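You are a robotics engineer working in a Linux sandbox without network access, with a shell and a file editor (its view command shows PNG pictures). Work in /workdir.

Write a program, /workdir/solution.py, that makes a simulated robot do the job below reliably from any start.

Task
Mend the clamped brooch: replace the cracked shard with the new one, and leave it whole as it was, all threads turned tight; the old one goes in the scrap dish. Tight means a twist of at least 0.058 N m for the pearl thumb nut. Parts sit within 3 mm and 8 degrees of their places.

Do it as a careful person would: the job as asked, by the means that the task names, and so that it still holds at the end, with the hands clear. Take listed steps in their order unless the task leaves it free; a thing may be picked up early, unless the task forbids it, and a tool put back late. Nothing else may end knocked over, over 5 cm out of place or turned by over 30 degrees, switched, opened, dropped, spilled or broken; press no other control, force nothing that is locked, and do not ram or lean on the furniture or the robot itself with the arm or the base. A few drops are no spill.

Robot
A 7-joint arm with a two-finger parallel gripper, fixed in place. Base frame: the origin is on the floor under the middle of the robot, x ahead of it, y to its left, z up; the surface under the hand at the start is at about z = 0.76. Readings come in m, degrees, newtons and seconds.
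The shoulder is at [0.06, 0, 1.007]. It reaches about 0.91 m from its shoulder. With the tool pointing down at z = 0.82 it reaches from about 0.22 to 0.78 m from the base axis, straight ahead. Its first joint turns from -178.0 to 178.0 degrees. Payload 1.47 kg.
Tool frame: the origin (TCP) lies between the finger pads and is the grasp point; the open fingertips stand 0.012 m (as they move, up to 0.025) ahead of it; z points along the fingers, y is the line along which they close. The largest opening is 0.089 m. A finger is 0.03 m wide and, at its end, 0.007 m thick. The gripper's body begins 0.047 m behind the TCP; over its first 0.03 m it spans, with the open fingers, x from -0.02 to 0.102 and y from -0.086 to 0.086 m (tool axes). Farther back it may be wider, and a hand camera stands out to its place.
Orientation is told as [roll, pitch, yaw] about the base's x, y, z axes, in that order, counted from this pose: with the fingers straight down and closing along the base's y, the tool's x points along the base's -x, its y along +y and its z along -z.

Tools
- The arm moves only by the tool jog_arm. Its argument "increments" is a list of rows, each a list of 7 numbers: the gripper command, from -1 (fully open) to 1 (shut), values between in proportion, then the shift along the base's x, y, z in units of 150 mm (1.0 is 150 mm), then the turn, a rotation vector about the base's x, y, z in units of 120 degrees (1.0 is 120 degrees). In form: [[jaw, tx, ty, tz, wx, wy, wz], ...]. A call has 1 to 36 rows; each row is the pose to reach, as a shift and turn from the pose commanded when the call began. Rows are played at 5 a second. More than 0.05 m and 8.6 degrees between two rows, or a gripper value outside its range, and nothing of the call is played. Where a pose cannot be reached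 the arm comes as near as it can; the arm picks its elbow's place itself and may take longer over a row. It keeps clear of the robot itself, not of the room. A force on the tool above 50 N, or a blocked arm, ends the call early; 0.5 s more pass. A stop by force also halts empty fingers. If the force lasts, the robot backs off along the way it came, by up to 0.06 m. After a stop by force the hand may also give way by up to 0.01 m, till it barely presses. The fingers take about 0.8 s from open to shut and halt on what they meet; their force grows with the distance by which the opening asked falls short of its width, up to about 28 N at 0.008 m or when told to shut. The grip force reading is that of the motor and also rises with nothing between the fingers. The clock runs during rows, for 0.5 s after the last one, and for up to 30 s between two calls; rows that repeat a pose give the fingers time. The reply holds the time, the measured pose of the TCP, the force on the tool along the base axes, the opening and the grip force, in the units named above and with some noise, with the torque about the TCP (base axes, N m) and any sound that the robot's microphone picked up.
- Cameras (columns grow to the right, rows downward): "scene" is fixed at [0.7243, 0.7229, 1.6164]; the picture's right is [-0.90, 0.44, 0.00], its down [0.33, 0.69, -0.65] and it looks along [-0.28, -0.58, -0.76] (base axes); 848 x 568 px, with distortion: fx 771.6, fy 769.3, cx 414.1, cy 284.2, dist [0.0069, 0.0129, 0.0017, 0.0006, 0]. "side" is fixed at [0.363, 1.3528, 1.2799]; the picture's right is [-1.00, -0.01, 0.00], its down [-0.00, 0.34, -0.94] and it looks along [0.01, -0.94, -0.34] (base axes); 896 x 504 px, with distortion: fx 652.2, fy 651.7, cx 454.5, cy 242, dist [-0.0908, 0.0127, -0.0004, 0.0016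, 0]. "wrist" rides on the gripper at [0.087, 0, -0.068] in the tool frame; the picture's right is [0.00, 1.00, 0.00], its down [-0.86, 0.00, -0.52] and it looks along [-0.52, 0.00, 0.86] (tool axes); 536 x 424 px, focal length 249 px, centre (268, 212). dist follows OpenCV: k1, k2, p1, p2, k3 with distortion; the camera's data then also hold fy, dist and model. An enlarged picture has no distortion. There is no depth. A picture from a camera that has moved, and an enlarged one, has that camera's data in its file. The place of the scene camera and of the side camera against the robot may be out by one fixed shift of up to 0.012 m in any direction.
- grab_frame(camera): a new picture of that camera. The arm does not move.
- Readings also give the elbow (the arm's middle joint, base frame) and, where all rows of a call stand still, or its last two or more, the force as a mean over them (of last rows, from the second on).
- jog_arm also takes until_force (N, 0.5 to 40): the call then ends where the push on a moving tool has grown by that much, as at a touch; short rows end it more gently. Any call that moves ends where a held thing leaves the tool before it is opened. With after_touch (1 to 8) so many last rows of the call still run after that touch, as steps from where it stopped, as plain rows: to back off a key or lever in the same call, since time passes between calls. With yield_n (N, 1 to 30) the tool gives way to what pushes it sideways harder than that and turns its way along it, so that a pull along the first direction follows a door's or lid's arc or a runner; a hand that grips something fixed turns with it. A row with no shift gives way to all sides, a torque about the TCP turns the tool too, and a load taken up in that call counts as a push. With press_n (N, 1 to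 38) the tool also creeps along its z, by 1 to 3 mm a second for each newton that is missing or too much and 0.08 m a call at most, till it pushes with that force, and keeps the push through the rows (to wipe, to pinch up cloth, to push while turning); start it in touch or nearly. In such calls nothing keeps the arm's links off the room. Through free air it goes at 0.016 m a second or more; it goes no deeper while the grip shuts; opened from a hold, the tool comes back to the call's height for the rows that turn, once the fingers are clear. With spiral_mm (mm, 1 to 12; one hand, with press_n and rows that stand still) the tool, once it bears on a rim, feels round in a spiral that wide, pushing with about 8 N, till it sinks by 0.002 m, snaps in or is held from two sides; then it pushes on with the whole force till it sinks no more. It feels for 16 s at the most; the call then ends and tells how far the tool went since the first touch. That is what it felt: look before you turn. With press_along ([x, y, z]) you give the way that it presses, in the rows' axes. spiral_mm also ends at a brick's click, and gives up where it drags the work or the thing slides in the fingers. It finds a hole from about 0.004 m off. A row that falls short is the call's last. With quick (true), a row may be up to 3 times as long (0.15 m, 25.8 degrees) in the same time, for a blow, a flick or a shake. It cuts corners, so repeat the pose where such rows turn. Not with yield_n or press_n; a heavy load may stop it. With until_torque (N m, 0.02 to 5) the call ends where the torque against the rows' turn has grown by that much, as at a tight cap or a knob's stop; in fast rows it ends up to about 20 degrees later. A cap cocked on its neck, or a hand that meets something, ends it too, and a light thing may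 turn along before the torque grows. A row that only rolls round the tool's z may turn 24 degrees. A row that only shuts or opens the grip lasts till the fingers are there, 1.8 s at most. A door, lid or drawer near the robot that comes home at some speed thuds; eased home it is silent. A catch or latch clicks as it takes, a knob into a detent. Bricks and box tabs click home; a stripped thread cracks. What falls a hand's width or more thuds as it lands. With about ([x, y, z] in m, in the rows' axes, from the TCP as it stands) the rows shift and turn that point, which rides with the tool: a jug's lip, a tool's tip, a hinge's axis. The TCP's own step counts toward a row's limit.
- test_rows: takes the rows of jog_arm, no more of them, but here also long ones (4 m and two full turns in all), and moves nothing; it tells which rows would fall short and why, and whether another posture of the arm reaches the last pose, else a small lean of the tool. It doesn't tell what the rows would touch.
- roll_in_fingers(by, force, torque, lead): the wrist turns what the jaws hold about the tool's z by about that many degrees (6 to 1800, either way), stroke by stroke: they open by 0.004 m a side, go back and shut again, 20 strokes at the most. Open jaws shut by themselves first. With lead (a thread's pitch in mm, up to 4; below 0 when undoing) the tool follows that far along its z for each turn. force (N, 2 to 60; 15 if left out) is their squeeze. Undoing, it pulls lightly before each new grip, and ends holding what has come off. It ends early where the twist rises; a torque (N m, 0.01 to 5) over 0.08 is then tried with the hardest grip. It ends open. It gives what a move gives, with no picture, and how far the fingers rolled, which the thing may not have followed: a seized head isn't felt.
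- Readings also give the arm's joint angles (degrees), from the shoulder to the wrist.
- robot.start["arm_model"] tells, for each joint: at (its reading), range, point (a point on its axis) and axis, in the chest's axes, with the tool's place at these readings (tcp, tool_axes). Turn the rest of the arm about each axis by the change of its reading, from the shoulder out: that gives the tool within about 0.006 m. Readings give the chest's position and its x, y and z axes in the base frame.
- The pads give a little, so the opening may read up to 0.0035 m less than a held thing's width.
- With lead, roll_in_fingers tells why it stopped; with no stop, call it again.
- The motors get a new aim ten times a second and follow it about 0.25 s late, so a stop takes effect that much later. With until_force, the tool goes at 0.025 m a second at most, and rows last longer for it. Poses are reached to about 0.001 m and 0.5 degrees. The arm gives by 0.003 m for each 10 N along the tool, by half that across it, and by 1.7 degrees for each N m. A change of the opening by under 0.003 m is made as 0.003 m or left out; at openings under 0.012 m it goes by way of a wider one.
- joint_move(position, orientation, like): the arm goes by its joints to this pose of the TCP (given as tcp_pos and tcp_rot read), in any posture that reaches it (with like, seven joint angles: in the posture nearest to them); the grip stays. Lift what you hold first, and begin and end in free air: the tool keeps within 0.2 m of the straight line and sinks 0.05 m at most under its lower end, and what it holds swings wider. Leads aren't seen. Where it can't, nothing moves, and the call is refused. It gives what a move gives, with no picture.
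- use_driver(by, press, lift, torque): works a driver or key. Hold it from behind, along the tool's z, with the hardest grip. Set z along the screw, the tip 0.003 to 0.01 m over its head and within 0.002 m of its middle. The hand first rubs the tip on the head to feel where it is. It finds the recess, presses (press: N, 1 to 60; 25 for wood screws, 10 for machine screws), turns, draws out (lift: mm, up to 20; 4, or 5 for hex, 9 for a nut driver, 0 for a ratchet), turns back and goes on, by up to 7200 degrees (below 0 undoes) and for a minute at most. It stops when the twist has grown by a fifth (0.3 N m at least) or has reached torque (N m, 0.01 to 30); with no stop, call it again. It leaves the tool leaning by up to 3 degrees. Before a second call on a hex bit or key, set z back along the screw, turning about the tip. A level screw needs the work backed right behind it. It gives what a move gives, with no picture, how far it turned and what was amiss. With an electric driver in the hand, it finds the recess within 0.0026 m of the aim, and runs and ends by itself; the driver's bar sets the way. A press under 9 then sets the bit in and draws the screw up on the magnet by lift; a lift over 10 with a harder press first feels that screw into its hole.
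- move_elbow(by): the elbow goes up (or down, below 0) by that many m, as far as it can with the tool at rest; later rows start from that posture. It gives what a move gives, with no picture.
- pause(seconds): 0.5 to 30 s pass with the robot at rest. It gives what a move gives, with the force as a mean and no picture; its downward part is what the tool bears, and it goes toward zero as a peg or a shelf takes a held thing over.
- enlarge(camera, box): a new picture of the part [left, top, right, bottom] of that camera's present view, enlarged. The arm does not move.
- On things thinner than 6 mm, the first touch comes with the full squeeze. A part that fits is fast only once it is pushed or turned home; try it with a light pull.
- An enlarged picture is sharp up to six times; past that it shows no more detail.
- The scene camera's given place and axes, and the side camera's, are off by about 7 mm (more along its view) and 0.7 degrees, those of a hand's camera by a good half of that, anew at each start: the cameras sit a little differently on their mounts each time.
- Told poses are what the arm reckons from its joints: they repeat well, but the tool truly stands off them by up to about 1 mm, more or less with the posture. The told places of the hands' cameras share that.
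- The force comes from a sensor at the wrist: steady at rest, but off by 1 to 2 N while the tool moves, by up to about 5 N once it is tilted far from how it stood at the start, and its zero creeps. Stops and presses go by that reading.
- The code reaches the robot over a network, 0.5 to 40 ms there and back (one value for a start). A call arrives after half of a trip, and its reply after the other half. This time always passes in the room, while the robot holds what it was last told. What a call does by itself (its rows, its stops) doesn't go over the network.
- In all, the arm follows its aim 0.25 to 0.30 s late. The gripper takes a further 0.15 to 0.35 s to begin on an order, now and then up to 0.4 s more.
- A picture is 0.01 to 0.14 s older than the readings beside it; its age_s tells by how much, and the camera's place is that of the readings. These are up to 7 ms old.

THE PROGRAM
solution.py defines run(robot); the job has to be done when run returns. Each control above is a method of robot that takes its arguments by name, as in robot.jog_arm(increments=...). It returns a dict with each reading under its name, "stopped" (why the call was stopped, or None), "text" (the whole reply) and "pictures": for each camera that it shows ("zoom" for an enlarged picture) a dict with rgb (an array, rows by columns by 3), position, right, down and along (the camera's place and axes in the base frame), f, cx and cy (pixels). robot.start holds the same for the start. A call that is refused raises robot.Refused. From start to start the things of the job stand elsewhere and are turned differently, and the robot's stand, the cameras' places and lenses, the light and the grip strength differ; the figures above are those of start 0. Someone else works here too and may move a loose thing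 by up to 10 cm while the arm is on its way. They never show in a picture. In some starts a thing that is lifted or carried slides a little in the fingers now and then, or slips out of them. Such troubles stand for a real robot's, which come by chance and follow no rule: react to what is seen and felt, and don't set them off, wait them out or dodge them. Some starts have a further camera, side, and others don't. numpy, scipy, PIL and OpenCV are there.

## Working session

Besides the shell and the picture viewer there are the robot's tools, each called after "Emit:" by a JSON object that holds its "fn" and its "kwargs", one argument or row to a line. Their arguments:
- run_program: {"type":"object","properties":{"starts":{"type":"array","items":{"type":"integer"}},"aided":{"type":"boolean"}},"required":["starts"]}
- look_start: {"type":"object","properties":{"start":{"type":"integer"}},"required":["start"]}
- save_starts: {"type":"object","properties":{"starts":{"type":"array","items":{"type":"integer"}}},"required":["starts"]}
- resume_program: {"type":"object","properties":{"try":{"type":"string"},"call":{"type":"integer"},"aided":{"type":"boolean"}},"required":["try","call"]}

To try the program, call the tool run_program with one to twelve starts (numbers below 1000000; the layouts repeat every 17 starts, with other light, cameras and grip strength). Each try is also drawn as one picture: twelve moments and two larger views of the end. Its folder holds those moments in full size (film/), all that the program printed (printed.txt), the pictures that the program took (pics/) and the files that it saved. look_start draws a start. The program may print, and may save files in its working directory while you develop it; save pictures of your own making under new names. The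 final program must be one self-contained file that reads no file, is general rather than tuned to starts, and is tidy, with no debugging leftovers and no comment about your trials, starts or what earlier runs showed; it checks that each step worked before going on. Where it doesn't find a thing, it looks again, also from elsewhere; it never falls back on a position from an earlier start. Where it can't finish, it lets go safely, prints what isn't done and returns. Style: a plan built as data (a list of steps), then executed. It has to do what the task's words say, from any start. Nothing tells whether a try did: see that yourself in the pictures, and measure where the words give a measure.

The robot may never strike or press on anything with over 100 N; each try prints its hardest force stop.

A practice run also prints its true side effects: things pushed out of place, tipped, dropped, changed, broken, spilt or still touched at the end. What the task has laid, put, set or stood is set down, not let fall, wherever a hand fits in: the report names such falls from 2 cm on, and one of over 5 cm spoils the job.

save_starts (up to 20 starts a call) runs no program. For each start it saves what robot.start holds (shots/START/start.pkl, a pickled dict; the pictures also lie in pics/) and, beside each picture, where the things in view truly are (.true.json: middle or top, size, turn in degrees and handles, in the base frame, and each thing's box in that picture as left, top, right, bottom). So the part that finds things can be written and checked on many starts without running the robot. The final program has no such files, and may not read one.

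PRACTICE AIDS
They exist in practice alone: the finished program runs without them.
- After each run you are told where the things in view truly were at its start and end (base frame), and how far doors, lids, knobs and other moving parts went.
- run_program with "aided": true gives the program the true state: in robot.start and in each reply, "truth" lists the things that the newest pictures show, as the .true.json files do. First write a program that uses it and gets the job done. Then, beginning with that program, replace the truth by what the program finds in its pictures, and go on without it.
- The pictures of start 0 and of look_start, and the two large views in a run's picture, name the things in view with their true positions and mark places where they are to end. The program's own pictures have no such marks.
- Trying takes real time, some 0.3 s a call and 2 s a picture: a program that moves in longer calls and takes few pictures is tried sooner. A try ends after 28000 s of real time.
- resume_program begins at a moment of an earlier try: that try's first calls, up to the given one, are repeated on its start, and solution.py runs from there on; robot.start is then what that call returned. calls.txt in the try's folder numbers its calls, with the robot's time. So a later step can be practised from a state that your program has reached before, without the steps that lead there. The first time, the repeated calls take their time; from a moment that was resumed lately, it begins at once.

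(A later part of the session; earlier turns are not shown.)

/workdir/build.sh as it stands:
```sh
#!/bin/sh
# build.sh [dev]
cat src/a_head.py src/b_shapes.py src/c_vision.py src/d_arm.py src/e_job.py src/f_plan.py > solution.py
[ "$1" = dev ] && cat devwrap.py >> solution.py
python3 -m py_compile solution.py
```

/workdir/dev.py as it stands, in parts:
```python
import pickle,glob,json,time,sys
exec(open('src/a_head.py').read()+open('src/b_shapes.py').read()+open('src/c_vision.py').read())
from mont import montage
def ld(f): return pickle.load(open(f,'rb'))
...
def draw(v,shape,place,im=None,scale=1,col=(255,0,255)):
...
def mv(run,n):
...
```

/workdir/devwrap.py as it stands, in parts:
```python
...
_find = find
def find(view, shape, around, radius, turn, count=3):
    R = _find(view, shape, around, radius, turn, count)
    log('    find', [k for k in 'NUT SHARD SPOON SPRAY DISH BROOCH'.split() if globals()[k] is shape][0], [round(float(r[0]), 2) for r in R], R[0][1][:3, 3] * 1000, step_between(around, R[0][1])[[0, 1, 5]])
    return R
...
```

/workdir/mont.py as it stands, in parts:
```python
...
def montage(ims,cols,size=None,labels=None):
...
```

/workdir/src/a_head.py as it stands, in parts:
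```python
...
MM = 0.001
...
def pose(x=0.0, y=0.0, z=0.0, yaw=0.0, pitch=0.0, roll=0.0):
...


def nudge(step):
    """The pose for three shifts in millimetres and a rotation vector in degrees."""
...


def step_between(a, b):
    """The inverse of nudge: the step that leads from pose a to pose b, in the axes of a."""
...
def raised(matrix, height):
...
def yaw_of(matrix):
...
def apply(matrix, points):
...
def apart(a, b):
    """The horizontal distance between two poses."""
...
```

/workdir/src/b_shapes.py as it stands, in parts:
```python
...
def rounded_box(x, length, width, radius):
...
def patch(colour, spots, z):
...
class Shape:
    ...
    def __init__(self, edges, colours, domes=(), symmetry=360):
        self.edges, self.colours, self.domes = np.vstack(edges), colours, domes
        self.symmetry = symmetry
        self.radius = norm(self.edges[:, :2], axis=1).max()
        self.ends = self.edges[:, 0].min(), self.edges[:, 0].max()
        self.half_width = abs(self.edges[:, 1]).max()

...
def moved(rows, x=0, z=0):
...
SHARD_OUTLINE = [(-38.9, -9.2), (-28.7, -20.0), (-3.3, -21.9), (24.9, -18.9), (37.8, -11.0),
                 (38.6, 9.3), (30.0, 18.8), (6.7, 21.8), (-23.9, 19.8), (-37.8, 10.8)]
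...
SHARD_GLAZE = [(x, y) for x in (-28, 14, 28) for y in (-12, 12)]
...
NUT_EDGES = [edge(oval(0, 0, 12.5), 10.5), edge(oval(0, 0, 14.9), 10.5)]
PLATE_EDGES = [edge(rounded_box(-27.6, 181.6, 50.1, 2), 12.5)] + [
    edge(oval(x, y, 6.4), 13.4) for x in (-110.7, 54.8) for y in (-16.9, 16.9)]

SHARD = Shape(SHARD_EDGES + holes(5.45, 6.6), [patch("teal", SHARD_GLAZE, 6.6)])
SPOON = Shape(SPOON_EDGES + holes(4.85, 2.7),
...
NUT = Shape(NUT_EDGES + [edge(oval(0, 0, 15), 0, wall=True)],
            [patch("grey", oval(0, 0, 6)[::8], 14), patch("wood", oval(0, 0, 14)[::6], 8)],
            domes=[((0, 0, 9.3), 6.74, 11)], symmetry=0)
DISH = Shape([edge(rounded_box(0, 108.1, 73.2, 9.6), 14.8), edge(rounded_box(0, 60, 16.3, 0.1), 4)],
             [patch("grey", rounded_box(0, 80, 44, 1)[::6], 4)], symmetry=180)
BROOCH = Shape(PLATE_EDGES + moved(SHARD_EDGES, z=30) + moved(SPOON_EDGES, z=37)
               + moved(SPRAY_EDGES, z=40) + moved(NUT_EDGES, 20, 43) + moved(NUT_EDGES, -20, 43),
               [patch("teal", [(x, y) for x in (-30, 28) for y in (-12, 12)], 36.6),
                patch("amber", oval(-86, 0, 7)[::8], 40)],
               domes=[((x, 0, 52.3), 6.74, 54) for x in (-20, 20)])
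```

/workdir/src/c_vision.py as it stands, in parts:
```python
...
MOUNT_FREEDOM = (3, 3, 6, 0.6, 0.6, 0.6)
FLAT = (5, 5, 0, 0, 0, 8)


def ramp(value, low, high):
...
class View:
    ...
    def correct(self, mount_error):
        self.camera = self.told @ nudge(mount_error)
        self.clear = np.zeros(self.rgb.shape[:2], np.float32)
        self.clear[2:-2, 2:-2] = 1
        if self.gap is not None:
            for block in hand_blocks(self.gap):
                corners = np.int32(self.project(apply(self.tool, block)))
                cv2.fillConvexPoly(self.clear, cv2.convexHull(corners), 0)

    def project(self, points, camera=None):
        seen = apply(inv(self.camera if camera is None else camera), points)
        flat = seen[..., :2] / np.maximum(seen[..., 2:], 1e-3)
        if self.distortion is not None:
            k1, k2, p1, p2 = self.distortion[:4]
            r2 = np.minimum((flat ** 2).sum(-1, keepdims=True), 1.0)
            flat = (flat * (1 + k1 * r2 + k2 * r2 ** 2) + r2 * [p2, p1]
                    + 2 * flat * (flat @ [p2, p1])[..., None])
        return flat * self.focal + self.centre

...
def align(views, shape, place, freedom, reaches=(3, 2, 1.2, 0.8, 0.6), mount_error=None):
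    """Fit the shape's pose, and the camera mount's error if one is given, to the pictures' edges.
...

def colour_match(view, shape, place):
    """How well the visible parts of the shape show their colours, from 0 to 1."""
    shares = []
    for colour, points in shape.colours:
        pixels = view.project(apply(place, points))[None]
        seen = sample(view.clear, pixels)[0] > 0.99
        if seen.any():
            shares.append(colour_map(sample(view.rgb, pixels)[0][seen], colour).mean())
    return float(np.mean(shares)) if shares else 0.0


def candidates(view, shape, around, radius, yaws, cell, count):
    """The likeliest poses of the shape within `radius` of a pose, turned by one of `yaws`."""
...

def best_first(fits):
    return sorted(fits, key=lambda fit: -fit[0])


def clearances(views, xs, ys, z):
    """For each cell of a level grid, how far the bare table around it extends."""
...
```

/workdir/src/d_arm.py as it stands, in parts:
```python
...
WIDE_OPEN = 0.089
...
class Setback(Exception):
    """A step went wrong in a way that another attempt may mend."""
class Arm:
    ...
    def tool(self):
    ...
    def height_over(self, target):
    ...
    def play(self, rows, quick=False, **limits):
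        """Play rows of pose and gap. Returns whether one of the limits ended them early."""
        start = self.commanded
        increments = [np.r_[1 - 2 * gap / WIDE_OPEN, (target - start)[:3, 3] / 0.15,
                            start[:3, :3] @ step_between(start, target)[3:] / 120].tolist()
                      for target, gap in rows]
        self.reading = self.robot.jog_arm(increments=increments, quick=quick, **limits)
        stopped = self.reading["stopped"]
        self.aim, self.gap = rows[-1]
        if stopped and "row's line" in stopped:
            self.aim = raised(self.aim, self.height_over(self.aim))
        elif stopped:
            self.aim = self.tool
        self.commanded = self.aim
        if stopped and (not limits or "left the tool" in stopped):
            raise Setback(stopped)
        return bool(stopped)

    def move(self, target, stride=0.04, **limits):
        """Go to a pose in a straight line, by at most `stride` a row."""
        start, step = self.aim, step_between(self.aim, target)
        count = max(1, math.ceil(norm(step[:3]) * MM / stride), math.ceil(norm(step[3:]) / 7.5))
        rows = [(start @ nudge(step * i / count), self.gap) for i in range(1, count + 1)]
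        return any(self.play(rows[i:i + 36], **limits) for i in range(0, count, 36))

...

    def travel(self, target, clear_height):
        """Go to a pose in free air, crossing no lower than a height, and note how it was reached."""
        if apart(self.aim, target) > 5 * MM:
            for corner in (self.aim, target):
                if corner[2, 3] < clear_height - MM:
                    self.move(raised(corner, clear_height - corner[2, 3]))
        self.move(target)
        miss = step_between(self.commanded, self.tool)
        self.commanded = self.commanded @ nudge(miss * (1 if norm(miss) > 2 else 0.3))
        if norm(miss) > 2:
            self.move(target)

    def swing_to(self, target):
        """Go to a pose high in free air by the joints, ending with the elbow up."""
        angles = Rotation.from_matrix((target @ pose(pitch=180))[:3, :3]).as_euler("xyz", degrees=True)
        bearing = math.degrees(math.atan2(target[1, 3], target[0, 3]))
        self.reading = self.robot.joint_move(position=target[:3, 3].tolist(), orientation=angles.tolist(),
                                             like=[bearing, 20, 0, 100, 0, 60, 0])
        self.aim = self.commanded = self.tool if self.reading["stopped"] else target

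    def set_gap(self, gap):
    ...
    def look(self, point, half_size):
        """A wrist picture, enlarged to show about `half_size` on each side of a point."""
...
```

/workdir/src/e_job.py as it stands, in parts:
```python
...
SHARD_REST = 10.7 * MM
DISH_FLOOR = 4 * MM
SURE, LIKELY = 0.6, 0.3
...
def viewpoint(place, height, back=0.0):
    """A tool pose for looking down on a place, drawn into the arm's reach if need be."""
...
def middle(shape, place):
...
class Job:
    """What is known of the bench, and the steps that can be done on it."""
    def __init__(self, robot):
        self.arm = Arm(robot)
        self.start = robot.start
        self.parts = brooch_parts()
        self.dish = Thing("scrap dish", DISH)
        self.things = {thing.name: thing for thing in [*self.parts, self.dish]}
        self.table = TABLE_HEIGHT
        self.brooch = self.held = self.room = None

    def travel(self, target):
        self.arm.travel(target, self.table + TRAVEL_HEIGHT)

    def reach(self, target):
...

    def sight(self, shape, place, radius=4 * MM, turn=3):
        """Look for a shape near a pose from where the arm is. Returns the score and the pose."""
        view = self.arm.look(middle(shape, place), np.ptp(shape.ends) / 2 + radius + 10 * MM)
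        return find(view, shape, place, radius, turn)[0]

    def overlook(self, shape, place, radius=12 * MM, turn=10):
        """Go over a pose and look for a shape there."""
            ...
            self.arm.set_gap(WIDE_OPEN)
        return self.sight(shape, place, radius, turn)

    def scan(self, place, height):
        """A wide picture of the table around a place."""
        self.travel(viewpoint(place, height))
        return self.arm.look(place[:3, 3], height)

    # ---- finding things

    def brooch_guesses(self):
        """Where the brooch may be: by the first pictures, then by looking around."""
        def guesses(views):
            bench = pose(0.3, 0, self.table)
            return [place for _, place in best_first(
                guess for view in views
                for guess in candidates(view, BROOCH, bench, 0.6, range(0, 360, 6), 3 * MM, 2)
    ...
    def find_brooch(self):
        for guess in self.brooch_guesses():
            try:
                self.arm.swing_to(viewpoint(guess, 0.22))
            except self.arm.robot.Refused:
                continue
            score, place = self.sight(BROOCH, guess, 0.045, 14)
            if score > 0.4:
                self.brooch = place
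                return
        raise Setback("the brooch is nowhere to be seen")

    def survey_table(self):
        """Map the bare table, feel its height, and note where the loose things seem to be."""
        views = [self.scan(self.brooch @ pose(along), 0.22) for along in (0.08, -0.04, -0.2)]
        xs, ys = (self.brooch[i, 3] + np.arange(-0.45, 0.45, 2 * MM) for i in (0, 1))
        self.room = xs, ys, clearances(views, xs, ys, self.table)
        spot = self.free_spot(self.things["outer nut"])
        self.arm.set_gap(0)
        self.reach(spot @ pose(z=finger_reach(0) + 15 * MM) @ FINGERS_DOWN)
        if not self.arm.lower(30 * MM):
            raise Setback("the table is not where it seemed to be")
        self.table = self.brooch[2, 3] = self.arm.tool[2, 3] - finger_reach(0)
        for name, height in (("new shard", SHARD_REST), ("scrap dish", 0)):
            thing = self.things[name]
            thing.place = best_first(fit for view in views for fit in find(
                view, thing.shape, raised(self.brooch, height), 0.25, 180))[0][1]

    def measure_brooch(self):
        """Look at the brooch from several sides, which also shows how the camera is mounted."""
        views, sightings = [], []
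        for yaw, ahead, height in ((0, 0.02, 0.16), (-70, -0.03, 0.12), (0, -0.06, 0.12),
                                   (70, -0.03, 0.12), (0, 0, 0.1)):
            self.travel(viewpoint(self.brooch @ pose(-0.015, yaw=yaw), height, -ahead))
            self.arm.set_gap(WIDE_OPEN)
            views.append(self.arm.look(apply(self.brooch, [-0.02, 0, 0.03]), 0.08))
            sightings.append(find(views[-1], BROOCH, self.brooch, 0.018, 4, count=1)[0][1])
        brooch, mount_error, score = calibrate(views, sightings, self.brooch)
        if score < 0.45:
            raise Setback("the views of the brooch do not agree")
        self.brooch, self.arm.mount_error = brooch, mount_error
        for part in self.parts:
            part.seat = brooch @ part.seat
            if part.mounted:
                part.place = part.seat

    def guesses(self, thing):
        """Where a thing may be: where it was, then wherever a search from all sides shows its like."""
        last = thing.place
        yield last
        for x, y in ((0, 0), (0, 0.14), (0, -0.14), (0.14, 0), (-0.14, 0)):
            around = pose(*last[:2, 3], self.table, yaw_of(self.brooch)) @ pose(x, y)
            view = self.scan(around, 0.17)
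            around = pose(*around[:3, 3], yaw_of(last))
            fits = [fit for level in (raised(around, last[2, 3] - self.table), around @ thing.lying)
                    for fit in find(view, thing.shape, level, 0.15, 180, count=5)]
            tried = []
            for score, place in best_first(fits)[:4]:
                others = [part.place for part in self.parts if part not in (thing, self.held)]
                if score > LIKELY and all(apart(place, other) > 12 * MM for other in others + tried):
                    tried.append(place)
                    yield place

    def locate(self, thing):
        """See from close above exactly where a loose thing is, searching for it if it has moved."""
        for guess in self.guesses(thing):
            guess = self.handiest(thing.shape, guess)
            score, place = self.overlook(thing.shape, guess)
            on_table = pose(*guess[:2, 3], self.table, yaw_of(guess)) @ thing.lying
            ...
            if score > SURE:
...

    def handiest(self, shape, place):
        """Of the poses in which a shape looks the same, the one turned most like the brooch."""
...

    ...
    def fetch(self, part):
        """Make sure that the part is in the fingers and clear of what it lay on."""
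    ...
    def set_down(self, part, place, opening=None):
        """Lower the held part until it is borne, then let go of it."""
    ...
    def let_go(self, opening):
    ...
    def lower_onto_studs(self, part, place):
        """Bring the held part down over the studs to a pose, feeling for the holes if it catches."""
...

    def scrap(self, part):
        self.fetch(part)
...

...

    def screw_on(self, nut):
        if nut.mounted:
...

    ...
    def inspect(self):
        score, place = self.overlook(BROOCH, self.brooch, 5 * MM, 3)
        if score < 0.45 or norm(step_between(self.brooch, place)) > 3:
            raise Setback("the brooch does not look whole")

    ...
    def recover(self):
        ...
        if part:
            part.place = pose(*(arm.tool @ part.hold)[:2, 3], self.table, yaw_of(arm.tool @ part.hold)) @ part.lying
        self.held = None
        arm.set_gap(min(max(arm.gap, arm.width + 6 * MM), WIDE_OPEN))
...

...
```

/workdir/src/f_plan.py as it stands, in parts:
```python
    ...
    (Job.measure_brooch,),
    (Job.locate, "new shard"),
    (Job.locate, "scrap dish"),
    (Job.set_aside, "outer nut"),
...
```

```bash
cd /workdir && export OMP_NUM_THREADS=1 OPENBLAS_NUM_THREADS=1 && cat > ed.py <<'E'
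def sub(path,*pairs):
    s=open(path).read()
    for a,b in zip(pairs[::2],pairs[1::2]):
        assert s.count(a)==1,(s.count(a),a[:70]); s=s.replace(a,b)
    open(path,'w').write(s)
def between(path,a,b,new):
    s=open(path).read(); i=s.index(a); j=s.index(b,i); open(path,'w').write(s[:i]+new+s[j:])
E
python3 - <<'E'
from ed import *
between('src/d_arm.py','''        stopped = self.reading["stopped"]
''','''    def move(''','''        stopped = self.reading["stopped"] or ""
        cut_short = bool(stopped) or "out of reach" in self.reading["text"]
        self.aim, self.gap = rows[-1]
        if "row's line" in stopped:
            self.aim = raised(self.aim, self.height_over(self.aim))
        elif cut_short:
            self.aim = self.tool
        self.commanded = self.aim
        if stopped and (not limits or "left the tool" in stopped):
            raise Setback(stopped)
        return cut_short

''')
sub('src/d_arm.py','Returns whether one of the limits ended them early.','Returns whether a limit, or the arm\'s reach, cut them short.')
between('src/d_arm.py','''    def travel(''','''    def swing_to(''','''    def travel(self, target, clear_height):
        """Go to a pose in free air, crossing no lower than a height, and note how it was reached."""
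        ends = (self.aim, target) if apart(self.aim, target) > 5 * MM else ()
        corners = [raised(end, clear_height - end[2, 3]) for end in ends if end[2, 3] < clear_height - MM]
        if any(self.move(corner) for corner in [*corners, target]):
            return
        miss = step_between(self.commanded, self.tool)
        if norm(miss) > 1.5:
            self.aim = self.commanded = self.tool
            self.move(target)
        else:
            self.commanded = self.commanded @ nudge(0.3 * miss)

''')
between('src/c_vision.py','def find(','def best_first','''def find(view, shape, around, radius, turn, count=3, freedom=FLAT):
    """Scored fits of the shape within `radius` and `turn` degrees of a pose, the best first."""
    cell = np.clip(min(shape.radius / 25, radius / 40), 1 * MM, 2 * MM)
    turn = min(turn, shape.symmetry / 2)
    yaws = np.linspace(-turn, turn, 1 + 2 * math.ceil(math.radians(turn) * shape.radius / cell / 2))
    starts = [around] + [place for _, place in candidates(view, shape, around, radius, yaws, cell, count)]
    fits = [align([view], shape, start, freedom if shape.symmetry else freedom[:5] + (0,))
            for start in starts]
    fits.sort(key=lambda fit: -fit[2] - 0.3 * colour_match(view, shape.colours, fit[0]))
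    return [(score, place) for place, _, score in fits]


''')
sub('src/c_vision.py','''def colour_match(view, shape, place):
    """How well the visible parts of the shape show their colours, from 0 to 1."""
    shares = []
    for colour, points in shape.colours:''','''def colour_match(view, colours, place):
    """How well the visible parts of some patches show their colours, from 0 to 1."""
    shares = []
    for colour, points in colours:''',
'''    def project(self, points, camera=None):''','''    def hide(self, points):
        """Leave out the part of the picture that lies within these points."""
        outline = cv2.convexHull(np.int32(self.project(points)))
        cv2.fillConvexPoly(self.clear, outline, 0)

    def project(self, points, camera=None):''',
'''                corners = np.int32(self.project(apply(self.tool, block)))
                cv2.fillConvexPoly(self.clear, cv2.convexHull(corners), 0)
''','''                self.hide(apply(self.tool, block))
''',
'''FLAT = (5, 5, 0, 0, 0, 8)
''','''FLAT = (5, 5, 0, 0, 0, 8)
FLAT_AT_ANY_HEIGHT = (5, 5, 10, 0, 0, 8)
''')
sub('src/b_shapes.py','''[patch("teal", SHARD_GLAZE, 6.6)])''','''[patch("teal", SHARD_GLAZE, 6.6)], symmetry=180)''',
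'''             [patch("grey", rounded_box(0, 80, 44, 1)[::6], 4)], symmetry=180)''','''             [patch("grey", DISH_SIDES * [48, 30], 14.8), patch("wood", DISH_SIDES * [60, 43], 14.8)],
             symmetry=180)''',
'''PLATE_EDGES =''','''DISH_SIDES = np.array([(x, y) for end in (-1, 1) for along in (-0.7, 0, 0.7)
                       for x, y in ((end, along), (along, end))])
DISH_AROUND_SHARD = [patch("grey", np.multiply(SHARD_OUTLINE, 1.12), 6.6)]
PLATE_EDGES =''')
J='src/e_job.py'
between(J,'    def sight(self','    # ---- finding things','''    def look_at(self, shape, place, margin):
        """A picture of a shape's surroundings, leaving out another thing that the fingers hold."""
        view = self.arm.look(middle(shape, place), np.ptp(shape.ends) / 2 + margin + 10 * MM)
        if self.held and self.held.shape is not shape:
            view.hide(apply(self.arm.tool @ self.held.hold, 1.05 * self.held.shape.edges[:, :3]))
        return view

    def sight(self, shape, place, radius=4 * MM, turn=3, **options):
        """Look for a shape near a pose from where the arm is. Returns the score and the pose."""
        return find(self.look_at(shape, place, radius), shape, place, radius, turn, **options)[0]

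    def go_over(self, shape, place):
        self.travel(viewpoint(place, 0.11, shape.ends[1] - 4 * MM))
        if not self.held:
            self.arm.set_gap(WIDE_OPEN)

    def scan(self, place, height):
        """A wide picture of the table around a place."""
        self.travel(viewpoint(place, height))
        return self.arm.look(place[:3, 3], height)

    def on_table(self, thing, place):
        return pose(*place[:2, 3], self.table, yaw_of(place)) @ thing.lying

''')
sub(J,'''            score, place = self.sight(BROOCH, guess, 0.045, 14)
            if score > 0.4:
                self.brooch = place
''','''            score, place = self.sight(BROOCH, guess, 0.045, 14, freedom=FLAT_AT_ANY_HEIGHT)
            if score > 0.42:
                self.brooch = raised(place, self.table - place[2, 3])
''',
'''"""Map the bare table, feel its height, and note where the loose things seem to be."""
        views = [self.scan''','''"""Map the bare table and feel its height."""
        self.survey = [self.scan''',
'clearances(views, xs, ys, self.table)','clearances(self.survey, xs, ys, self.table)',
'''        for name, height in (("new shard", SHARD_REST), ("scrap dish", 0)):
            thing = self.things[name]
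            thing.place = best_first(fit for view in views for fit in find(
                view, thing.shape, raised(self.brooch, height), 0.25, 180))[0][1]
''','',
'self.brooch = self.held = self.room = None','self.brooch = self.held = self.survey = self.room = None',
'''0.018, 4, count=1)[0][1])''','''0.018, 4, 1, FLAT_AT_ANY_HEIGHT)[0][1])''',
'''                part.place = part.seat

    def guesses''','''                part.place = part.seat

    def spot(self, thing):
        """Find a thing for the first time, starting from the survey's pictures."""
        fits = []
        for view in self.survey:
            view.correct(self.arm.mount_error)
            fits += find(view, thing.shape, raised(self.brooch, SHARD_REST * (thing.shape is SHARD)), 0.25, 180)
        thing.place = best_first(fits)[0][1]
        self.locate(thing)

    def guesses''',
'''            around = pose(*last[:2, 3], self.table, yaw_of(self.brooch)) @ pose(x, y)
            view = self.scan(around, 0.17)
            around = pose(*around[:3, 3], yaw_of(last))
            fits = [fit for level in (raised(around, last[2, 3] - self.table), around @ thing.lying)
                    for fit in find(view, thing.shape, level, 0.15, 180, count=5)]
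''','''            around = pose(*last[:3, 3], yaw_of(self.brooch)) @ pose(x, y)
            view = self.scan(around, 0.17)
            fits = [fit for level in self.levels(thing, around)
                    for fit in find(view, thing.shape, level, 0.15, 180, count=5)]
''',
'''            for score, place in best_first(fits)[:4]:
                others = [part.place for part in self.parts if part not in (thing, self.held)]
''','''            for score, place in best_first(fits)[:5]:
                others = [part.place for part in self.parts
                          if part not in (thing, self.held) and part.place is not None]
''')
between(J,'''    def locate(self''','''    def handiest''','''    def levels(self, thing, place):
        """The thing at this place lying on the table and, if the place is higher, up there too."""
        lying = self.on_table(thing, place)
        return [lying] + [raised(lying, place[2, 3] - lying[2, 3])] * int(place[2, 3] > lying[2, 3] + 2.5 * MM)

    def locate(self, thing):
        """See from close above exactly where a loose thing is, searching for it if it has moved."""
        for guess in self.guesses(thing):
            guess = self.handiest(thing.shape, guess)
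            self.go_over(thing.shape, guess)
            view = self.look_at(thing.shape, guess, 15 * MM)
            score, place = best_first(find(view, thing.shape, level, 15 * MM, 10)[0]
                                      for level in self.levels(thing, guess))[0]
            if score > SURE:
                thing.place = place
                return view
        raise Setback(f"the {thing.name} is nowhere to be seen")

''')
between(J,'''    def scrap(self''','''    def screw_on''','''    def lies_in_dish(self, part):
        view = self.locate(part)
        return colour_match(view, DISH_AROUND_SHARD, part.place) > 0.75

    def scrap(self, part):
        if not part.mounted and not self.held and self.lies_in_dish(part):
            return
        self.fetch(part)
        self.locate(self.dish)
        floor = raised(self.dish.place, DISH_FLOOR)
        self.reach(raised(floor @ inv(part.hold), 30 * MM))
        view = self.look_at(DISH, self.dish.place, 20 * MM)
        score, place = find(view, DISH, self.dish.place, 30 * MM, 6)[0]
        if apart(place, floor) > 6 * MM or colour_match(view, DISH.colours, place) < 0.7:
            raise Setback("the scrap dish has been moved")
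        self.set_down(part, floor, opening=part.width + 5 * MM)
        part.place = floor
        if not self.lies_in_dish(part):
            raise Setback(f"the {part.name} is not in the scrap dish")

    def mount(self, part):
        self.fetch(part)
        self.lower_onto_studs(part, part.seat)
        part.place = part.seat
        self.let_go(part.opening)
        self.go_over(part.shape, part.seat)
        score, place = self.sight(part.shape, part.seat)
        if score < SURE or norm(step_between(part.seat, place)) > 2.5:
            raise Setback(f"the {part.name} does not sit in its place")
        part.mounted = True

''')
sub(J,'''        score, place = self.overlook(BROOCH, self.brooch, 5 * MM, 3)
''','''        self.go_over(BROOCH, self.brooch)
        score, place = self.sight(BROOCH, self.brooch)
''','''            part.place = pose(*(arm.tool @ part.hold)[:2, 3], self.table, yaw_of(arm.tool @ part.hold)) @ part.lying
''','''            part.place = self.on_table(part, arm.tool @ part.hold)
''')
sub('src/f_plan.py','(Job.locate, "new shard")','(Job.spot, "new shard")','(Job.locate, "scrap dish")','(Job.spot, "scrap dish")')
sub('devwrap.py','def find(view, shape, around, radius, turn, count=3):\n    R = _find(view, shape, around, radius, turn, count)','def find(view, shape, around, *a, **k):\n    R = _find(view, shape, around, *a, **k)',
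"for r in R], R[0][1]","for r in R][:4], round(colour_match(view, shape.colours, R[0][1]), 2), R[0][1]")
E
cat > t8.py <<'E'
from dev import *
st=ld(glob.glob('runs/023_start113/state10*')[0]); H=st['things']['cracked shard']['hold']
for run,n,X,held in (('023_start113',12,pose(.646,.072,.76,43),0),('023_start103',18,pose(.375,.616,.76,83),1),('023_start103',19,pose(.375,.616,.76,83),1),('023_start103',21,pose(.375,.616,.76,83),1)):
    v=mv(run,n)
    if held: v.hide(apply(v.tool@H,1.05*SHARD.edges[:,:3]))
    for off in ((0,0),(.01,0),(.02,0),(-.02,0),(0,.015),(.045,0),(-.045,0),(0,.05)):
        t0=time.time(); A=X@pose(*off); s,Y=find(v,DISH,A,.03,6)[0]; print(f'{off}: {s:.2f}/{colour_match(v,DISH.colours,Y):.2f} d{apart(Y,A)*1000:.0f}',end=' ')
    print(round(time.time()-t0,2))
for n in (22,24):
    v=mv('023_start103',n); s,Y=find(v,SHARD,pose(.375,.616,.764,82),.015,10)[0]; print(s,colour_match(v,DISH_AROUND_SHARD,Y))
v=mv('023_start103',17); s,Y=find(v,SHARD,pose(.5,.513,.79,90),.015,10)[0]; print(s,colour_match(v,DISH_AROUND_SHARD,Y))
for r,B in (('103',pose(.5,.513,.76,90)),('139',pose(.4,.463,.76,90)),('124',pose(.55,.413,.76,90))):
    v=mv('023_start'+r,1)
    for A in (B,B@pose(yaw=180),B@pose(-.1,.1),B@pose(-.15,-.1)):
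        t0=time.time(); s,Y=find(v,BROOCH,A,.045,14,freedom=FLAT_AT_ANY_HEIGHT)[0]; print(round(s,2),step_between(A,Y)[[0,1,2,5]].round(0),end=' ')
    print(time.time()-t0)
E
python3 t8.py; grep -E "STEP|find|SETB|SOUND|until_torque|press" runs/023_start113/log.txt | sed -n '/set aside outer/,$p' | cut -c1-125
```

```text
STEP set aside outer nut after call 29 45.2
    find NUT [0.71, 0.43, 0.31] [660.4 -46.1 803. ] [ 1.  -0.3  0. ]
STEP set aside inner nut after call 78 173.8
    find NUT [0.92, 0.62, 0.56] [631.7 -75.1 803. ] [0.3 0.1 0. ]
STEP set aside leaf spray after call 127 302.1
    find SPRAY [0.83, 0.42, 0.39] [646.3 -61.5 800. ] [ 0.1 -0.4 -0.1]
STEP set aside spoon after call 141 325.3
    find SPOON [0.82, 0.51, 0.51] [646.2 -61.5 797. ] [-0.  -0.4  0.1]
STEP scrap cracked shard after call 155 348.0
    find SHARD [0.85, 0.29, 0.25] [646.2 -60.9 790. ] [0.5 0.  0. ]
    find DISH [0.8, 0.58, 0.56] [645.9  71.8 760. ] [-13.    0.2  -0.1]
    find DISH [0.55, 0.38, 0.37] [646.3  72.1 760. ] [ 0.5 -0.1  0.1]
    find SHARD [0.79, 0.45, 0.39] [645.6  72.4 764. ] [ 0.2  0.6 -1.5]
    find DISH [0.46, 0.35, 0.35] [649.1  74.4 760. ] [ 4.1 -0.3  0. ]
STEP mount new shard after call 178 376.7
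    find SHARD [0.75, 0.4, 0.31] [540.6 -19.7 770.7] [-0.2 -0.2 -0.1]
    find SHARD [0.48, 0.38, 0.23] [545.1 -16.  760. ] [-5.9  0.8  3. ]
    find SHARD [0.78, 0.44, 0.37] [540.  -19.6 770.7] [ 0.3 -0.5 -0.3]
    find SHARD [0.78, 0.37, 0.31] [540.4 -20.  770.7] [ 0.3  0.1 -1. ]
    find SHARD [0.73, 0.32, 0.24] [646.4 -61.6 813.7] [ 0.2  0.1 -0.3]
    find SHARD [0.76, 0.42, 0.21] [645.9 -61.5 790. ] [-0.2 -0.2  0. ]
STEP mount spoon after call 200 413.4
    find SPOON [0.87, 0.54, 0.27] [ 390.8 -218.1  762. ] [-1.2 -0.1  0.1]
    find SPOON [0.84, 0.76, 0.23] [ 391.2 -217.8  762.1] [ 0.5 -0.1 -0. ]
    find SPOON [0.81, 0.57, 0.57] [ 391.3 -217.9  762. ] [ 0.5 -0.2 -0. ]
    find SPOON [0.88, 0.56, 0.56] [646.  -62.5 814.3] [-0.   0.1  0. ]
    find SPOON [0.87, 0.51, 0.51] [646.4 -61.6 797. ] [ 0.1 -0.2 -0.1]
STEP mount leaf spray after call 221 443.7
    find SPRAY [0.82, 0.46, 0.34] [ 483.1 -239.3  760. ] [-1.  -0.4 -0.1]
    find SPRAY [0.86, 0.5, 0.36] [ 483.2 -239.2  760. ] [0.1 0.  0.1]
    find SPRAY [0.86, 0.36, 0.33] [ 483.3 -239.1  760. ] [0.3 0.  0.1]
    find SPRAY [0.84, 0.38, 0.29] [647.1 -61.6 814.6] [ 0.1 -0.  -0.1]
    find SPRAY [0.83, 0.44, 0.32] [646.3 -61.3 800. ] [0.1 0.1 0.1]
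STEP screw on inner nut after call 241 469.3
    find NUT [0.96, 0.38, 0.26] [440.2 -68.5 760. ] [-0.3  0.5 -0. ]
    find NUT [0.96, 0.39, 0.32] [440.3 -68.5 760. ] [ 0.1 -0.  -0. ]
    find NUT [0.96, 0.36, 0.34] [440.4 -68.6 760. ] [ 0.  -0.2 -0. ]
    find NUT [0.94, 0.64, 0.51] [631.8 -75.2 814.2] [-0. -0.  0.]
   jog 271 577.6 16 ['until_torque'] z 71.8 e [-0.1 -0.3 -0.3] F [-2.3, -1.6, -0.4] w 0.0143 27.7 
   jog 275 587.5 16 ['until_torque'] z 71.2 e [-0.5 -0.1 -0.7] F [-2.0, -1.9, -0.1] w 0.0147 28.0 
   jog 279 595.1 16 ['until_torque'] z 70.8 e [ 4.1 -6.5 -1. ] F [-0.4, 0.2, -0.3] w 0.0143 27.9 stopped in row 5: the torque
STEP screw on outer nut after call 281 597.4
    find NUT [0.96, 0.25, 0.22] [ 475.7 -118.5  760. ] [-0.7  0.1 -0. ]
    find NUT [0.97, 0.16, 0.16] [ 475.8 -118.3  760. ] [ 0.2  0.1 -0. ]
    find NUT [0.97, 0.15, 0.15] [ 476.1 -118.7  760. ] [ 0.2 -0.4 -0. ]
    find NUT [0.97, 0.46, 0.43] [661.  -45.9 814. ] [-0.1 -0.   0. ]
   jog 313 706.0 16 ['until_torque'] z 71.3 e [-0.  -1.1 -0.5] F [1.0, -1.9, -0.1] w 0.0147 28.0 
   jog 317 714.7 16 ['until_torque'] z 70.8 e [ 0.2 -0.9 -0.8] F [0.3, -1.9, 0.0] w 0.0147 28.2 
   jog 321 722.0 16 ['until_torque'] z 71.2 e [-5.6  6.2 -0.3] F [0.1, 0.4, 0.3] w 0.0147 28.0 stopped in row 4: the torque g
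STEP prove tight inner nut after call 323 724.5
    find NUT [0.92, 0.56, 0.53] [631.8 -74.8 803. ] [ 0.2  0.1 -0. ]
   jog 332 736.3 16 ['until_torque'] z 72.0 e [ 6.8 -7.5  0.3] F [0.6, 0.1, 0.2] w 0.0147 27.6 stopped in row 2: the torque g
STEP prove tight outer nut after call 334 739.0
    find NUT [0.91, 0.73, 0.33] [660.2 -46.6 803. ] [-0.5 -0.2 -0. ]
   jog 343 750.8 16 ['until_torque'] z 71.3 e [-7.   6.8 -0.1] F [-1.4, -0.4, 0.3] w 0.0143 28.3 stopped in row 3: the torque
STEP inspect after call 345 753.0
    find BROOCH [0.57, 0.32, 0.19] [646.1 -61.3 760. ] [ 0.1 -0.2 -0.1]Traceback (most recent call last):
  File "/workdir/t8.py", line 7, in <module>
    t0=time.time(); A=X@pose(*off); s,Y=find(v,DISH,A,.03,6)[0]; print(f'{off}: {s:.2f}/{colour_match(v,DISH.colours,Y):.2f} d{apart(Y,A)*1000:.0f}',end=' ')
                                        ~~~~^^^^^^^^^^^^^^^^
  File "<string>", line 424, in find
  File "<string>", line 406, in candidates
cv2.error: OpenCV(4.12.0) /io/opencv/modules/core/src/matmul.dispatch.cpp:657: error: (-215:Assertion failed) src1.size == src2.size in function 'scaleAdd'
```

```bash
cd /workdir && export OMP_NUM_THREADS=1 OPENBLAS_NUM_THREADS=1 && python3 - <<'E'
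from ed import *
sub('src/b_shapes.py','''        self.radius = norm(self.edges[:, :2], axis=1).max()
''','''        self.radius = max(norm(rows[:, :2], axis=1).max() for rows in [self.edges, *dict(colours).values()])
''')
E
cat >> t8.py <<'E'
ims=[]
for run in ('023_start113','023_start103'):
  B=ld(glob.glob(f'runs/{run}/state05*')[0])['brooch']
  for n,x in ((13,.02),(14,-.02)):
    v=mv(run,n); A=B@pose(x,0,.043); R=find(v,NUT,A,.004,0); print([(round(s,2),step_between(A,X)[:2]) for s,X in R]); ims.append(draw(v,NUT,R[0][1]))
cv2.imwrite('v/a.png',montage(ims,4,(400,316)))
E
python3 t8.py; grep -E "find NUT" runs/023_start103/log.txt
```

```text
(0, 0): 0.86/1.00 d0 (0.01, 0): 0.86/1.00 d10 (0.02, 0): 0.86/1.00 d20 (-0.02, 0): 0.86/1.00 d20 (0, 0.015): 0.86/1.00 d15 (0.045, 0): 0.66/1.00 d44 (-0.045, 0): 0.54/0.95 d39 (0, 0.05): 0.38/0.62 d21 0.07
(0, 0): 0.83/1.00 d0 (0.01, 0): 0.83/1.00 d10 (0.02, 0): 0.83/1.00 d20 (-0.02, 0): 0.83/1.00 d20 (0, 0.015): 0.83/1.00 d15 (0.045, 0): 0.63/0.83 d32 (-0.045, 0): 0.54/0.83 d29 (0, 0.05): 0.30/0.48 d21 0.06
(0, 0): 0.86/0.99 d1 (0.01, 0): 0.86/0.99 d10 (0.02, 0): 0.86/0.99 d20 (-0.02, 0): 0.86/0.99 d20 (0, 0.015): 0.86/0.99 d15 (0.045, 0): 0.57/1.00 d29 (-0.045, 0): 0.52/0.71 d25 (0, 0.05): 0.43/0.51 d22 0.07
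(0, 0): 0.88/1.00 d0 (0.01, 0): 0.88/1.00 d10 (0.02, 0): 0.88/1.00 d20 (-0.02, 0): 0.88/1.00 d20 (0, 0.015): 0.88/1.00 d15 (0.045, 0): 0.63/1.00 d29 (-0.045, 0): 0.54/0.71 d25 (0, 0.05): 0.43/0.51 d22 0.06
0.7717902710311021 1.0
0.8416449106432936 1.0
0.8288469721954185 0.5511410236358643
0.67 [ 4. -6. -0. -0.] 0.3 [-8.  6.  0. -0.] 0.08 [ 36. -10.  -2.   4.] 0.15 [22. -3. -0. -4.] 0.1973578929901123
0.68 [ 3. -3.  9.  0.] 0.46 [-2.  3.  7. -0.] 0.2 [-24.  15.   1. -15.] 0.15 [24.  2. 12. -4.] 0.20949196815490723
0.7 [-8. -3. -5.  0.] 0.44 [ 8.  3. -5.  0.] 0.07 [ 31.  14.   1. -15.] 0.15 [10.  5. 11. -3.] 0.2042248249053955
[(np.float64(0.96), array([0.17, 0.15])), (np.float64(0.93), array([0.16, 0.16])), (np.float64(0.76), array([1.18, 0.45])), (np.float64(0.45), array([-6.84, -0.44]))]
[(np.float64(0.9), array([0.18, 0.22])), (np.float64(0.9), array([0.18, 0.22])), (np.float64(0.5), array([5.01, 0.54])), (np.float64(0.34), array([-4.6,  0.8]))]
[(np.float64(0.93), array([ 0.17, -0.26])), (np.float64(0.7), array([1.19, 0.1 ])), (np.float64(0.55), array([-0.78, -0.16])), (np.float64(0.45), array([-3.62,  6.06]))]
[(np.float64(0.9), array([ 0.38, -0.16])), (np.float64(0.9), array([ 0.38, -0.16])), (np.float64(0.53), array([3.13, 5.55])), (np.float64(0.45), array([-3.25,  5.33]))]
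    find NUT [0.94, 0.48, 0.44] [500.3 533.1 803. ] [-0.  -0.3  0. ]
    find NUT [0.92, 0.59, 0.44] [500.3 493.3 803. ] [ 0.2 -0.3  0. ]
```

View /workdir/v/a.png

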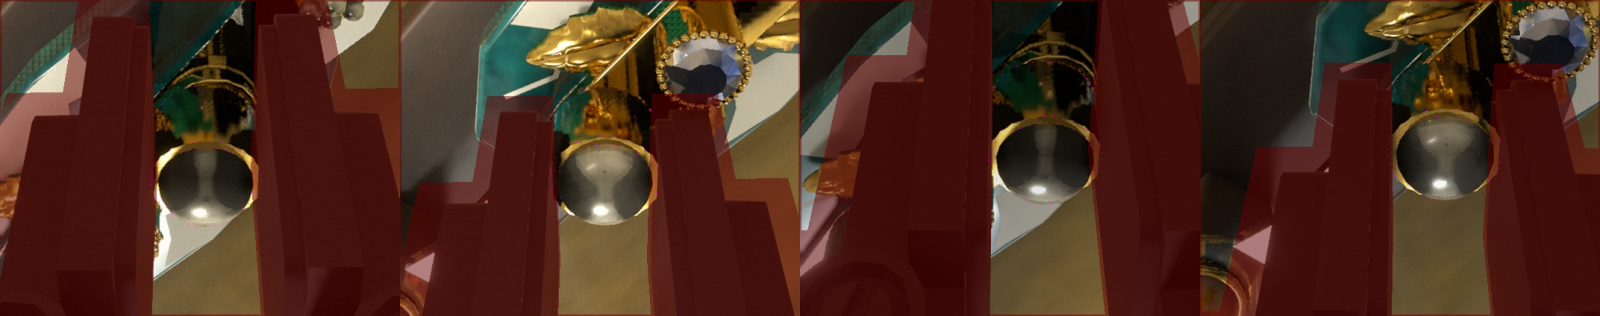

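```bash
cd /workdir && export OMP_NUM_THREADS=1 OPENBLAS_NUM_THREADS=1 && python3 - <<'E'
from ed import *
between('src/c_vision.py','''    starts = [around] +''','def best_first','''    freedom = freedom if shape.symmetry else freedom[:5] + (0,)

    def merit(fit):
        return fit[2] + 0.3 * colour_match(view, shape.colours, fit[0])

    starts = [around] + [place for _, place in candidates(view, shape, around, radius, yaws, cell, count)]
    best, *rest = sorted((align([view], shape, start, freedom) for start in starts), key=merit, reverse=True)
    beside = [align([view], shape, best[0] @ pose(x * MM, y * MM), freedom, (1, 0.8, 0.6, 0.6))
              for x, y in ((-1, 0), (1, 0), (0, -1), (0, 1))]
    return [(score, place) for place, _, score in [max([best, *beside], key=merit), *rest]]


''')
sub('src/e_job.py','score > 0.42','score > 0.52')
E
./build.sh dev
```

```text
(no output)
```

Emit:
{"fn": "run_program", "kwargs": {
  "starts": [120,141,156,145]
}}

```text
start 120: the program ran to its end; ended at 768 s after 362 calls; force stops 0; side effects: none; picture: runs/025_start120/film.png
truly, at the start (base frame, m): new shard middle [0.4, 0.498, 0.774], turned -71.0 degrees; jewelled spoon middle [0.5, 0.485, 0.798], turned -90.0 degrees; leaf spray middle [0.5, 0.513, 0.806], turned -90.0 degrees; pearl thumb nut middle [0.5, 0.533, 0.811], turned -90.0 degrees; pearl thumb nut middle [0.5, 0.493, 0.811], turned -90.0 degrees; cracked shard middle [0.5, 0.513, 0.793], turned -90.0 degrees; scrap dish top [0.375, 0.616, 0.764], turned -97.0 degrees; shard rest middle [0.4, 0.498, 0.765], turned -75.0 degrees; scrap dish middle [0.375, 0.616, 0.768], turned -97.0 degrees; wood blank middle [0.6, 0.36, 0.763], turned -94.0 degrees; wood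 blank middle [0.6, 0.25, 0.763], turned -87.0 degrees
truly, at the end (base frame, m): new shard middle [0.5, 0.512, 0.793], turned -91.0 degrees; jewelled spoon middle [0.5, 0.485, 0.798], turned -90.0 degrees; leaf spray middle [0.5, 0.512, 0.806], turned -90.0 degrees; pearl thumb nut middle [0.5, 0.533, 0.811], turned -33.0 degrees; pearl thumb nut middle [0.5, 0.493, 0.811], turned -36.0 degrees; cracked shard middle [0.376, 0.616, 0.767], turned -99.0 degrees; scrap dish top [0.375, 0.616, 0.764], turned -97.0 degrees; shard rest middle [0.4, 0.498, 0.765], turned -75.0 degrees; wood blank middle [0.6, 0.36, 0.763], turned -94.0 degrees; scrap dish middle [0.375, 0.616, 0.768], turned -97.0 degrees; polishing cloth middle [0.66, 0.59, 0.761], its own corners [[0.582, 0.653, 0.761], [0.596, 0.515, 0.761], [0.734, 0.531, 0.761], [0.718, 0.668, 0.761]], 96% lying open; wood blank middle [0.6, 0.25, 0.763], turned -87.0 degrees; sponge middle [0.7, 0.27, 0.776]; pliers middle [0.798, 0.568, 0.768], turned -85.0 degrees; glue brush middle [0.785, 0.33, 0.765], turned -82.0 degrees; magnifying glass middle [0.89, 0.38, 0.769], turned -86.0 degrees
truly, parts that move: cement box flap turns from 0 (shut) to 150 (open) degrees: -0 at the start, -0 to -0 on the way, -0 at the end; dial turns from 0 (shut) to 355 (open) degrees: 0 at the start, 0 to 0 on the way, 0 at the end
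scrap cracked shard: the arm cannot get there
The brooch is mended.

start 141: the program ran to its end; ended at 779 s after 350 calls; force stops 0; side effects: none; picture: runs/025_start141/film.png
truly, at the start (base frame, m): new shard middle [0.432, 0.389, 0.774], turned -83.0 degrees; jewelled spoon middle [0.55, 0.385, 0.798], turned -90.0 degrees; leaf spray middle [0.55, 0.413, 0.806], turned -90.0 degrees; pearl thumb nut middle [0.55, 0.433, 0.811], turned -90.0 degrees; pearl thumb nut middle [0.55, 0.393, 0.811], turned -90.0 degrees; cracked shard middle [0.55, 0.413, 0.793], turned -90.0 degrees; scrap dish top [0.461, 0.537, 0.764], turned -8.0 degrees; wood blank middle [0.65, 0.15, 0.763], turned -87.0 degrees; wood blank middle [0.65, 0.26, 0.763], turned -94.0 degrees; sponge middle [0.75, 0.17, 0.776]; cement box flap middle [0.82, -0.004, 0.771], turned to -0.0 degrees (shut 0.0, open 150.0)
truly, at the end (base frame, m): new shard middle [0.551, 0.412, 0.793], turned -90.0 degrees; jewelled spoon middle [0.551, 0.385, 0.798], turned -90.0 degrees; leaf spray middle [0.55, 0.412, 0.806], turned -90.0 degrees; pearl thumb nut middle [0.55, 0.433, 0.811], turned -37.0 degrees; pearl thumb nut middle [0.55, 0.393, 0.811], turned -36.0 degrees; cracked shard middle [0.461, 0.537, 0.767], turned -9.0 degrees; scrap dish top [0.461, 0.537, 0.764], turned -8.0 degrees; shard rest middle [0.432, 0.389, 0.765], turned -87.0 degrees; wood blank middle [0.65, 0.26, 0.763], turned -94.0 degrees; scrap dish middle [0.461, 0.537, 0.768], turned -8.0 degrees; polishing cloth middle [0.71, 0.49, 0.761], its own corners [[0.632, 0.553, 0.761], [0.646, 0.415, 0.761], [0.784, 0.431, 0.761], [0.768, 0.568, 0.761]], 96% lying open; wood blank middle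 [0.65, 0.15, 0.763], turned -87.0 degrees; sponge middle [0.75, 0.17, 0.776]; pliers middle [0.848, 0.468, 0.768], turned -85.0 degrees; glue brush middle [0.835, 0.23, 0.765], turned -82.0 degrees; magnifying glass middle [0.94, 0.28, 0.769], turned -86.0 degrees
truly, parts that move: cement box flap turns from 0 (shut) to 150 (open) degrees: -0 at the start, -0 to -0 on the way, -0 at the end; dial turns from 0 (shut) to 355 (open) degrees: 0 at the start, 0 to 0 on the way, 0 at the end
The brooch is mended.

start 156: the program ran to its end; ended at 768 s after 347 calls; force stops 0; side effects: none; picture: runs/025_start156/film.png
truly, at the start (base frame, m): new shard middle [0.283, 0.329, 0.774], turned -94.0 degrees; jewelled spoon middle [0.4, 0.435, 0.798], turned -90.0 degrees; leaf spray middle [0.4, 0.463, 0.806], turned -90.0 degrees; pearl thumb nut middle [0.4, 0.483, 0.811], turned -90.0 degrees; pearl thumb nut middle [0.4, 0.443, 0.811], turned -90.0 degrees; cracked shard middle [0.4, 0.463, 0.793], turned -90.0 degrees; scrap dish top [0.286, 0.557, 0.764], turned -104.0 degrees; shard rest middle [0.283, 0.329, 0.765], turned -98.0 degrees; scrap dish middle [0.286, 0.557, 0.768], turned -104.0 degrees; wood blank middle [0.5, 0.31, 0.763], turned -94.0 degrees; wood blank middle [0.5, 0.2, 0.763], turned -87.0 degrees; polishing cloth middle [0.56, 0.54, 0.761], its own corners [[0.482, 0.603, 0.761], [0.496, 0.465, 0.761], [0.634, 0.481, 0.761], [0.618, 0.618, 0.761]], 96% lying open
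truly, at the end (base frame, m): new shard middle [0.401, 0.463, 0.793], turned -90.0 degrees; jewelled spoon middle [0.401, 0.435, 0.798], turned -90.0 degrees; leaf spray middle [0.4, 0.463, 0.806], turned -90.0 degrees; pearl thumb nut middle [0.4, 0.483, 0.811], turned -33.0 degrees; pearl thumb nut middle [0.4, 0.443, 0.811], turned -11.0 degrees; cracked shard middle [0.286, 0.557, 0.767], turned -105.0 degrees; scrap dish top [0.286, 0.557, 0.764], turned -104.0 degrees; wood blank middle [0.5, 0.31, 0.763], turned -94.0 degrees; shard rest middle [0.283, 0.329, 0.765], turned -98.0 degrees; scrap dish middle [0.286, 0.557, 0.768], turned -104.0 degrees; polishing cloth middle [0.56, 0.54, 0.761], its own corners [[0.482, 0.603, 0.761], [0.496, 0.465, 0.761], [0.634, 0.481, 0.761], [0.618, 0.618, 0.761]], 96% lying open; wood blank middle [0.5, 0.2, 0.763], turned -87.0 degrees; sponge middle [0.6, 0.22, 0.776]; pliers middle [0.698, 0.518, 0.768], turned -85.0 degrees; glue brush middle [0.685, 0.28, 0.765], turned -82.0 degrees; magnifying glass middle [0.79, 0.33, 0.769], turned -86.0 degrees
truly, parts that move: dial turns from 0 (shut) to 355 (open) degrees: 0 at the start, 0 to 0 on the way, 0 at the end; cement box flap turns from 0 (shut) to 150 (open) degrees: -0 at the start, -0 to -0 on the way, -0 at the end
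The brooch is mended.

start 145: the program ran to its end; ended at 347 s after 150 calls; force stops 0; side effects: sb spoon is still touched; picture: runs/025_start145/film.png
truly, at the start (base frame, m): new shard middle [0.37, 0.42, 0.774], turned -70.0 degrees; jewelled spoon middle [0.5, 0.485, 0.798], turned -90.0 degrees; leaf spray middle [0.5, 0.513, 0.806], turned -90.0 degrees; pearl thumb nut middle [0.5, 0.533, 0.811], turned -90.0 degrees; pearl thumb nut middle [0.5, 0.493, 0.811], turned -90.0 degrees; cracked shard middle [0.5, 0.513, 0.793], turned -90.0 degrees; scrap dish top [0.368, 0.617, 0.764], turned -91.0 degrees; shard rest middle [0.37, 0.42, 0.765], turned -74.0 degrees; scrap dish middle [0.368, 0.617, 0.768], turned -91.0 degrees
truly, at the end (base frame, m): new shard middle [0.37, 0.42, 0.774], turned -70.0 degrees; jewelled spoon middle [0.499, 0.485, 0.821], turned -90.0 degrees; leaf spray middle [0.378, 0.274, 0.766], turned -90.0 degrees; pearl thumb nut middle [0.44, 0.325, 0.768], turned -86.0 degrees; pearl thumb nut middle [0.499, 0.294, 0.768], turned -66.0 degrees; cracked shard middle [0.5, 0.513, 0.793], turned -90.0 degrees; scrap dish top [0.368, 0.617, 0.764], turned -91.0 degrees; shard rest middle [0.37, 0.42, 0.765], turned -74.0 degrees; wood blank middle [0.6, 0.36, 0.763], turned -94.0 degrees; scrap dish middle [0.368, 0.617, 0.768], turned -91.0 degrees; polishing cloth middle [0.66, 0.59, 0.761], its own corners [[0.582, 0.653, 0.761], [0.596, 0.515, 0.761], [0.734, 0.531, 0.761], [0.718, 0.668, 0.761]], 96% lying open; wood blank middle [0.6, 0.25, 0.763], turned -87.0 degrees; sponge middle [0.7, 0.27, 0.776]; pliers middle [0.797, 0.568, 0.768], turned -85.0 degrees; glue brush middle [0.785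, 0.33, 0.765], turned -82.0 degrees; magnifying glass middle [0.89, 0.38, 0.769], turned -86.0 degrees
truly, parts that move: dial turns from 0 (shut) to 355 (open) degrees: 0 at the start, 0 to 0 on the way, 0 at the end; cement box flap turns from 0 (shut) to 150 (open) degrees: -0 at the start, -0 to -0 on the way, -0 at the end
set aside spoon: there is no room to put down the spoon
set aside spoon: there is no room to put down the spoon
set aside spoon: there is no room to put down the spoon
set aside spoon: there is no room to put down the spoon
set aside spoon: there is no room to put down the spoon
withdraw: there is no room to put down the spoon
Not done: set aside spoon, scrap cracked shard, mount new shard, mount spoon, mount leaf spray, screw on inner nut, screw on outer nut, prove tight inner nut, prove tight outer nut, inspect
```

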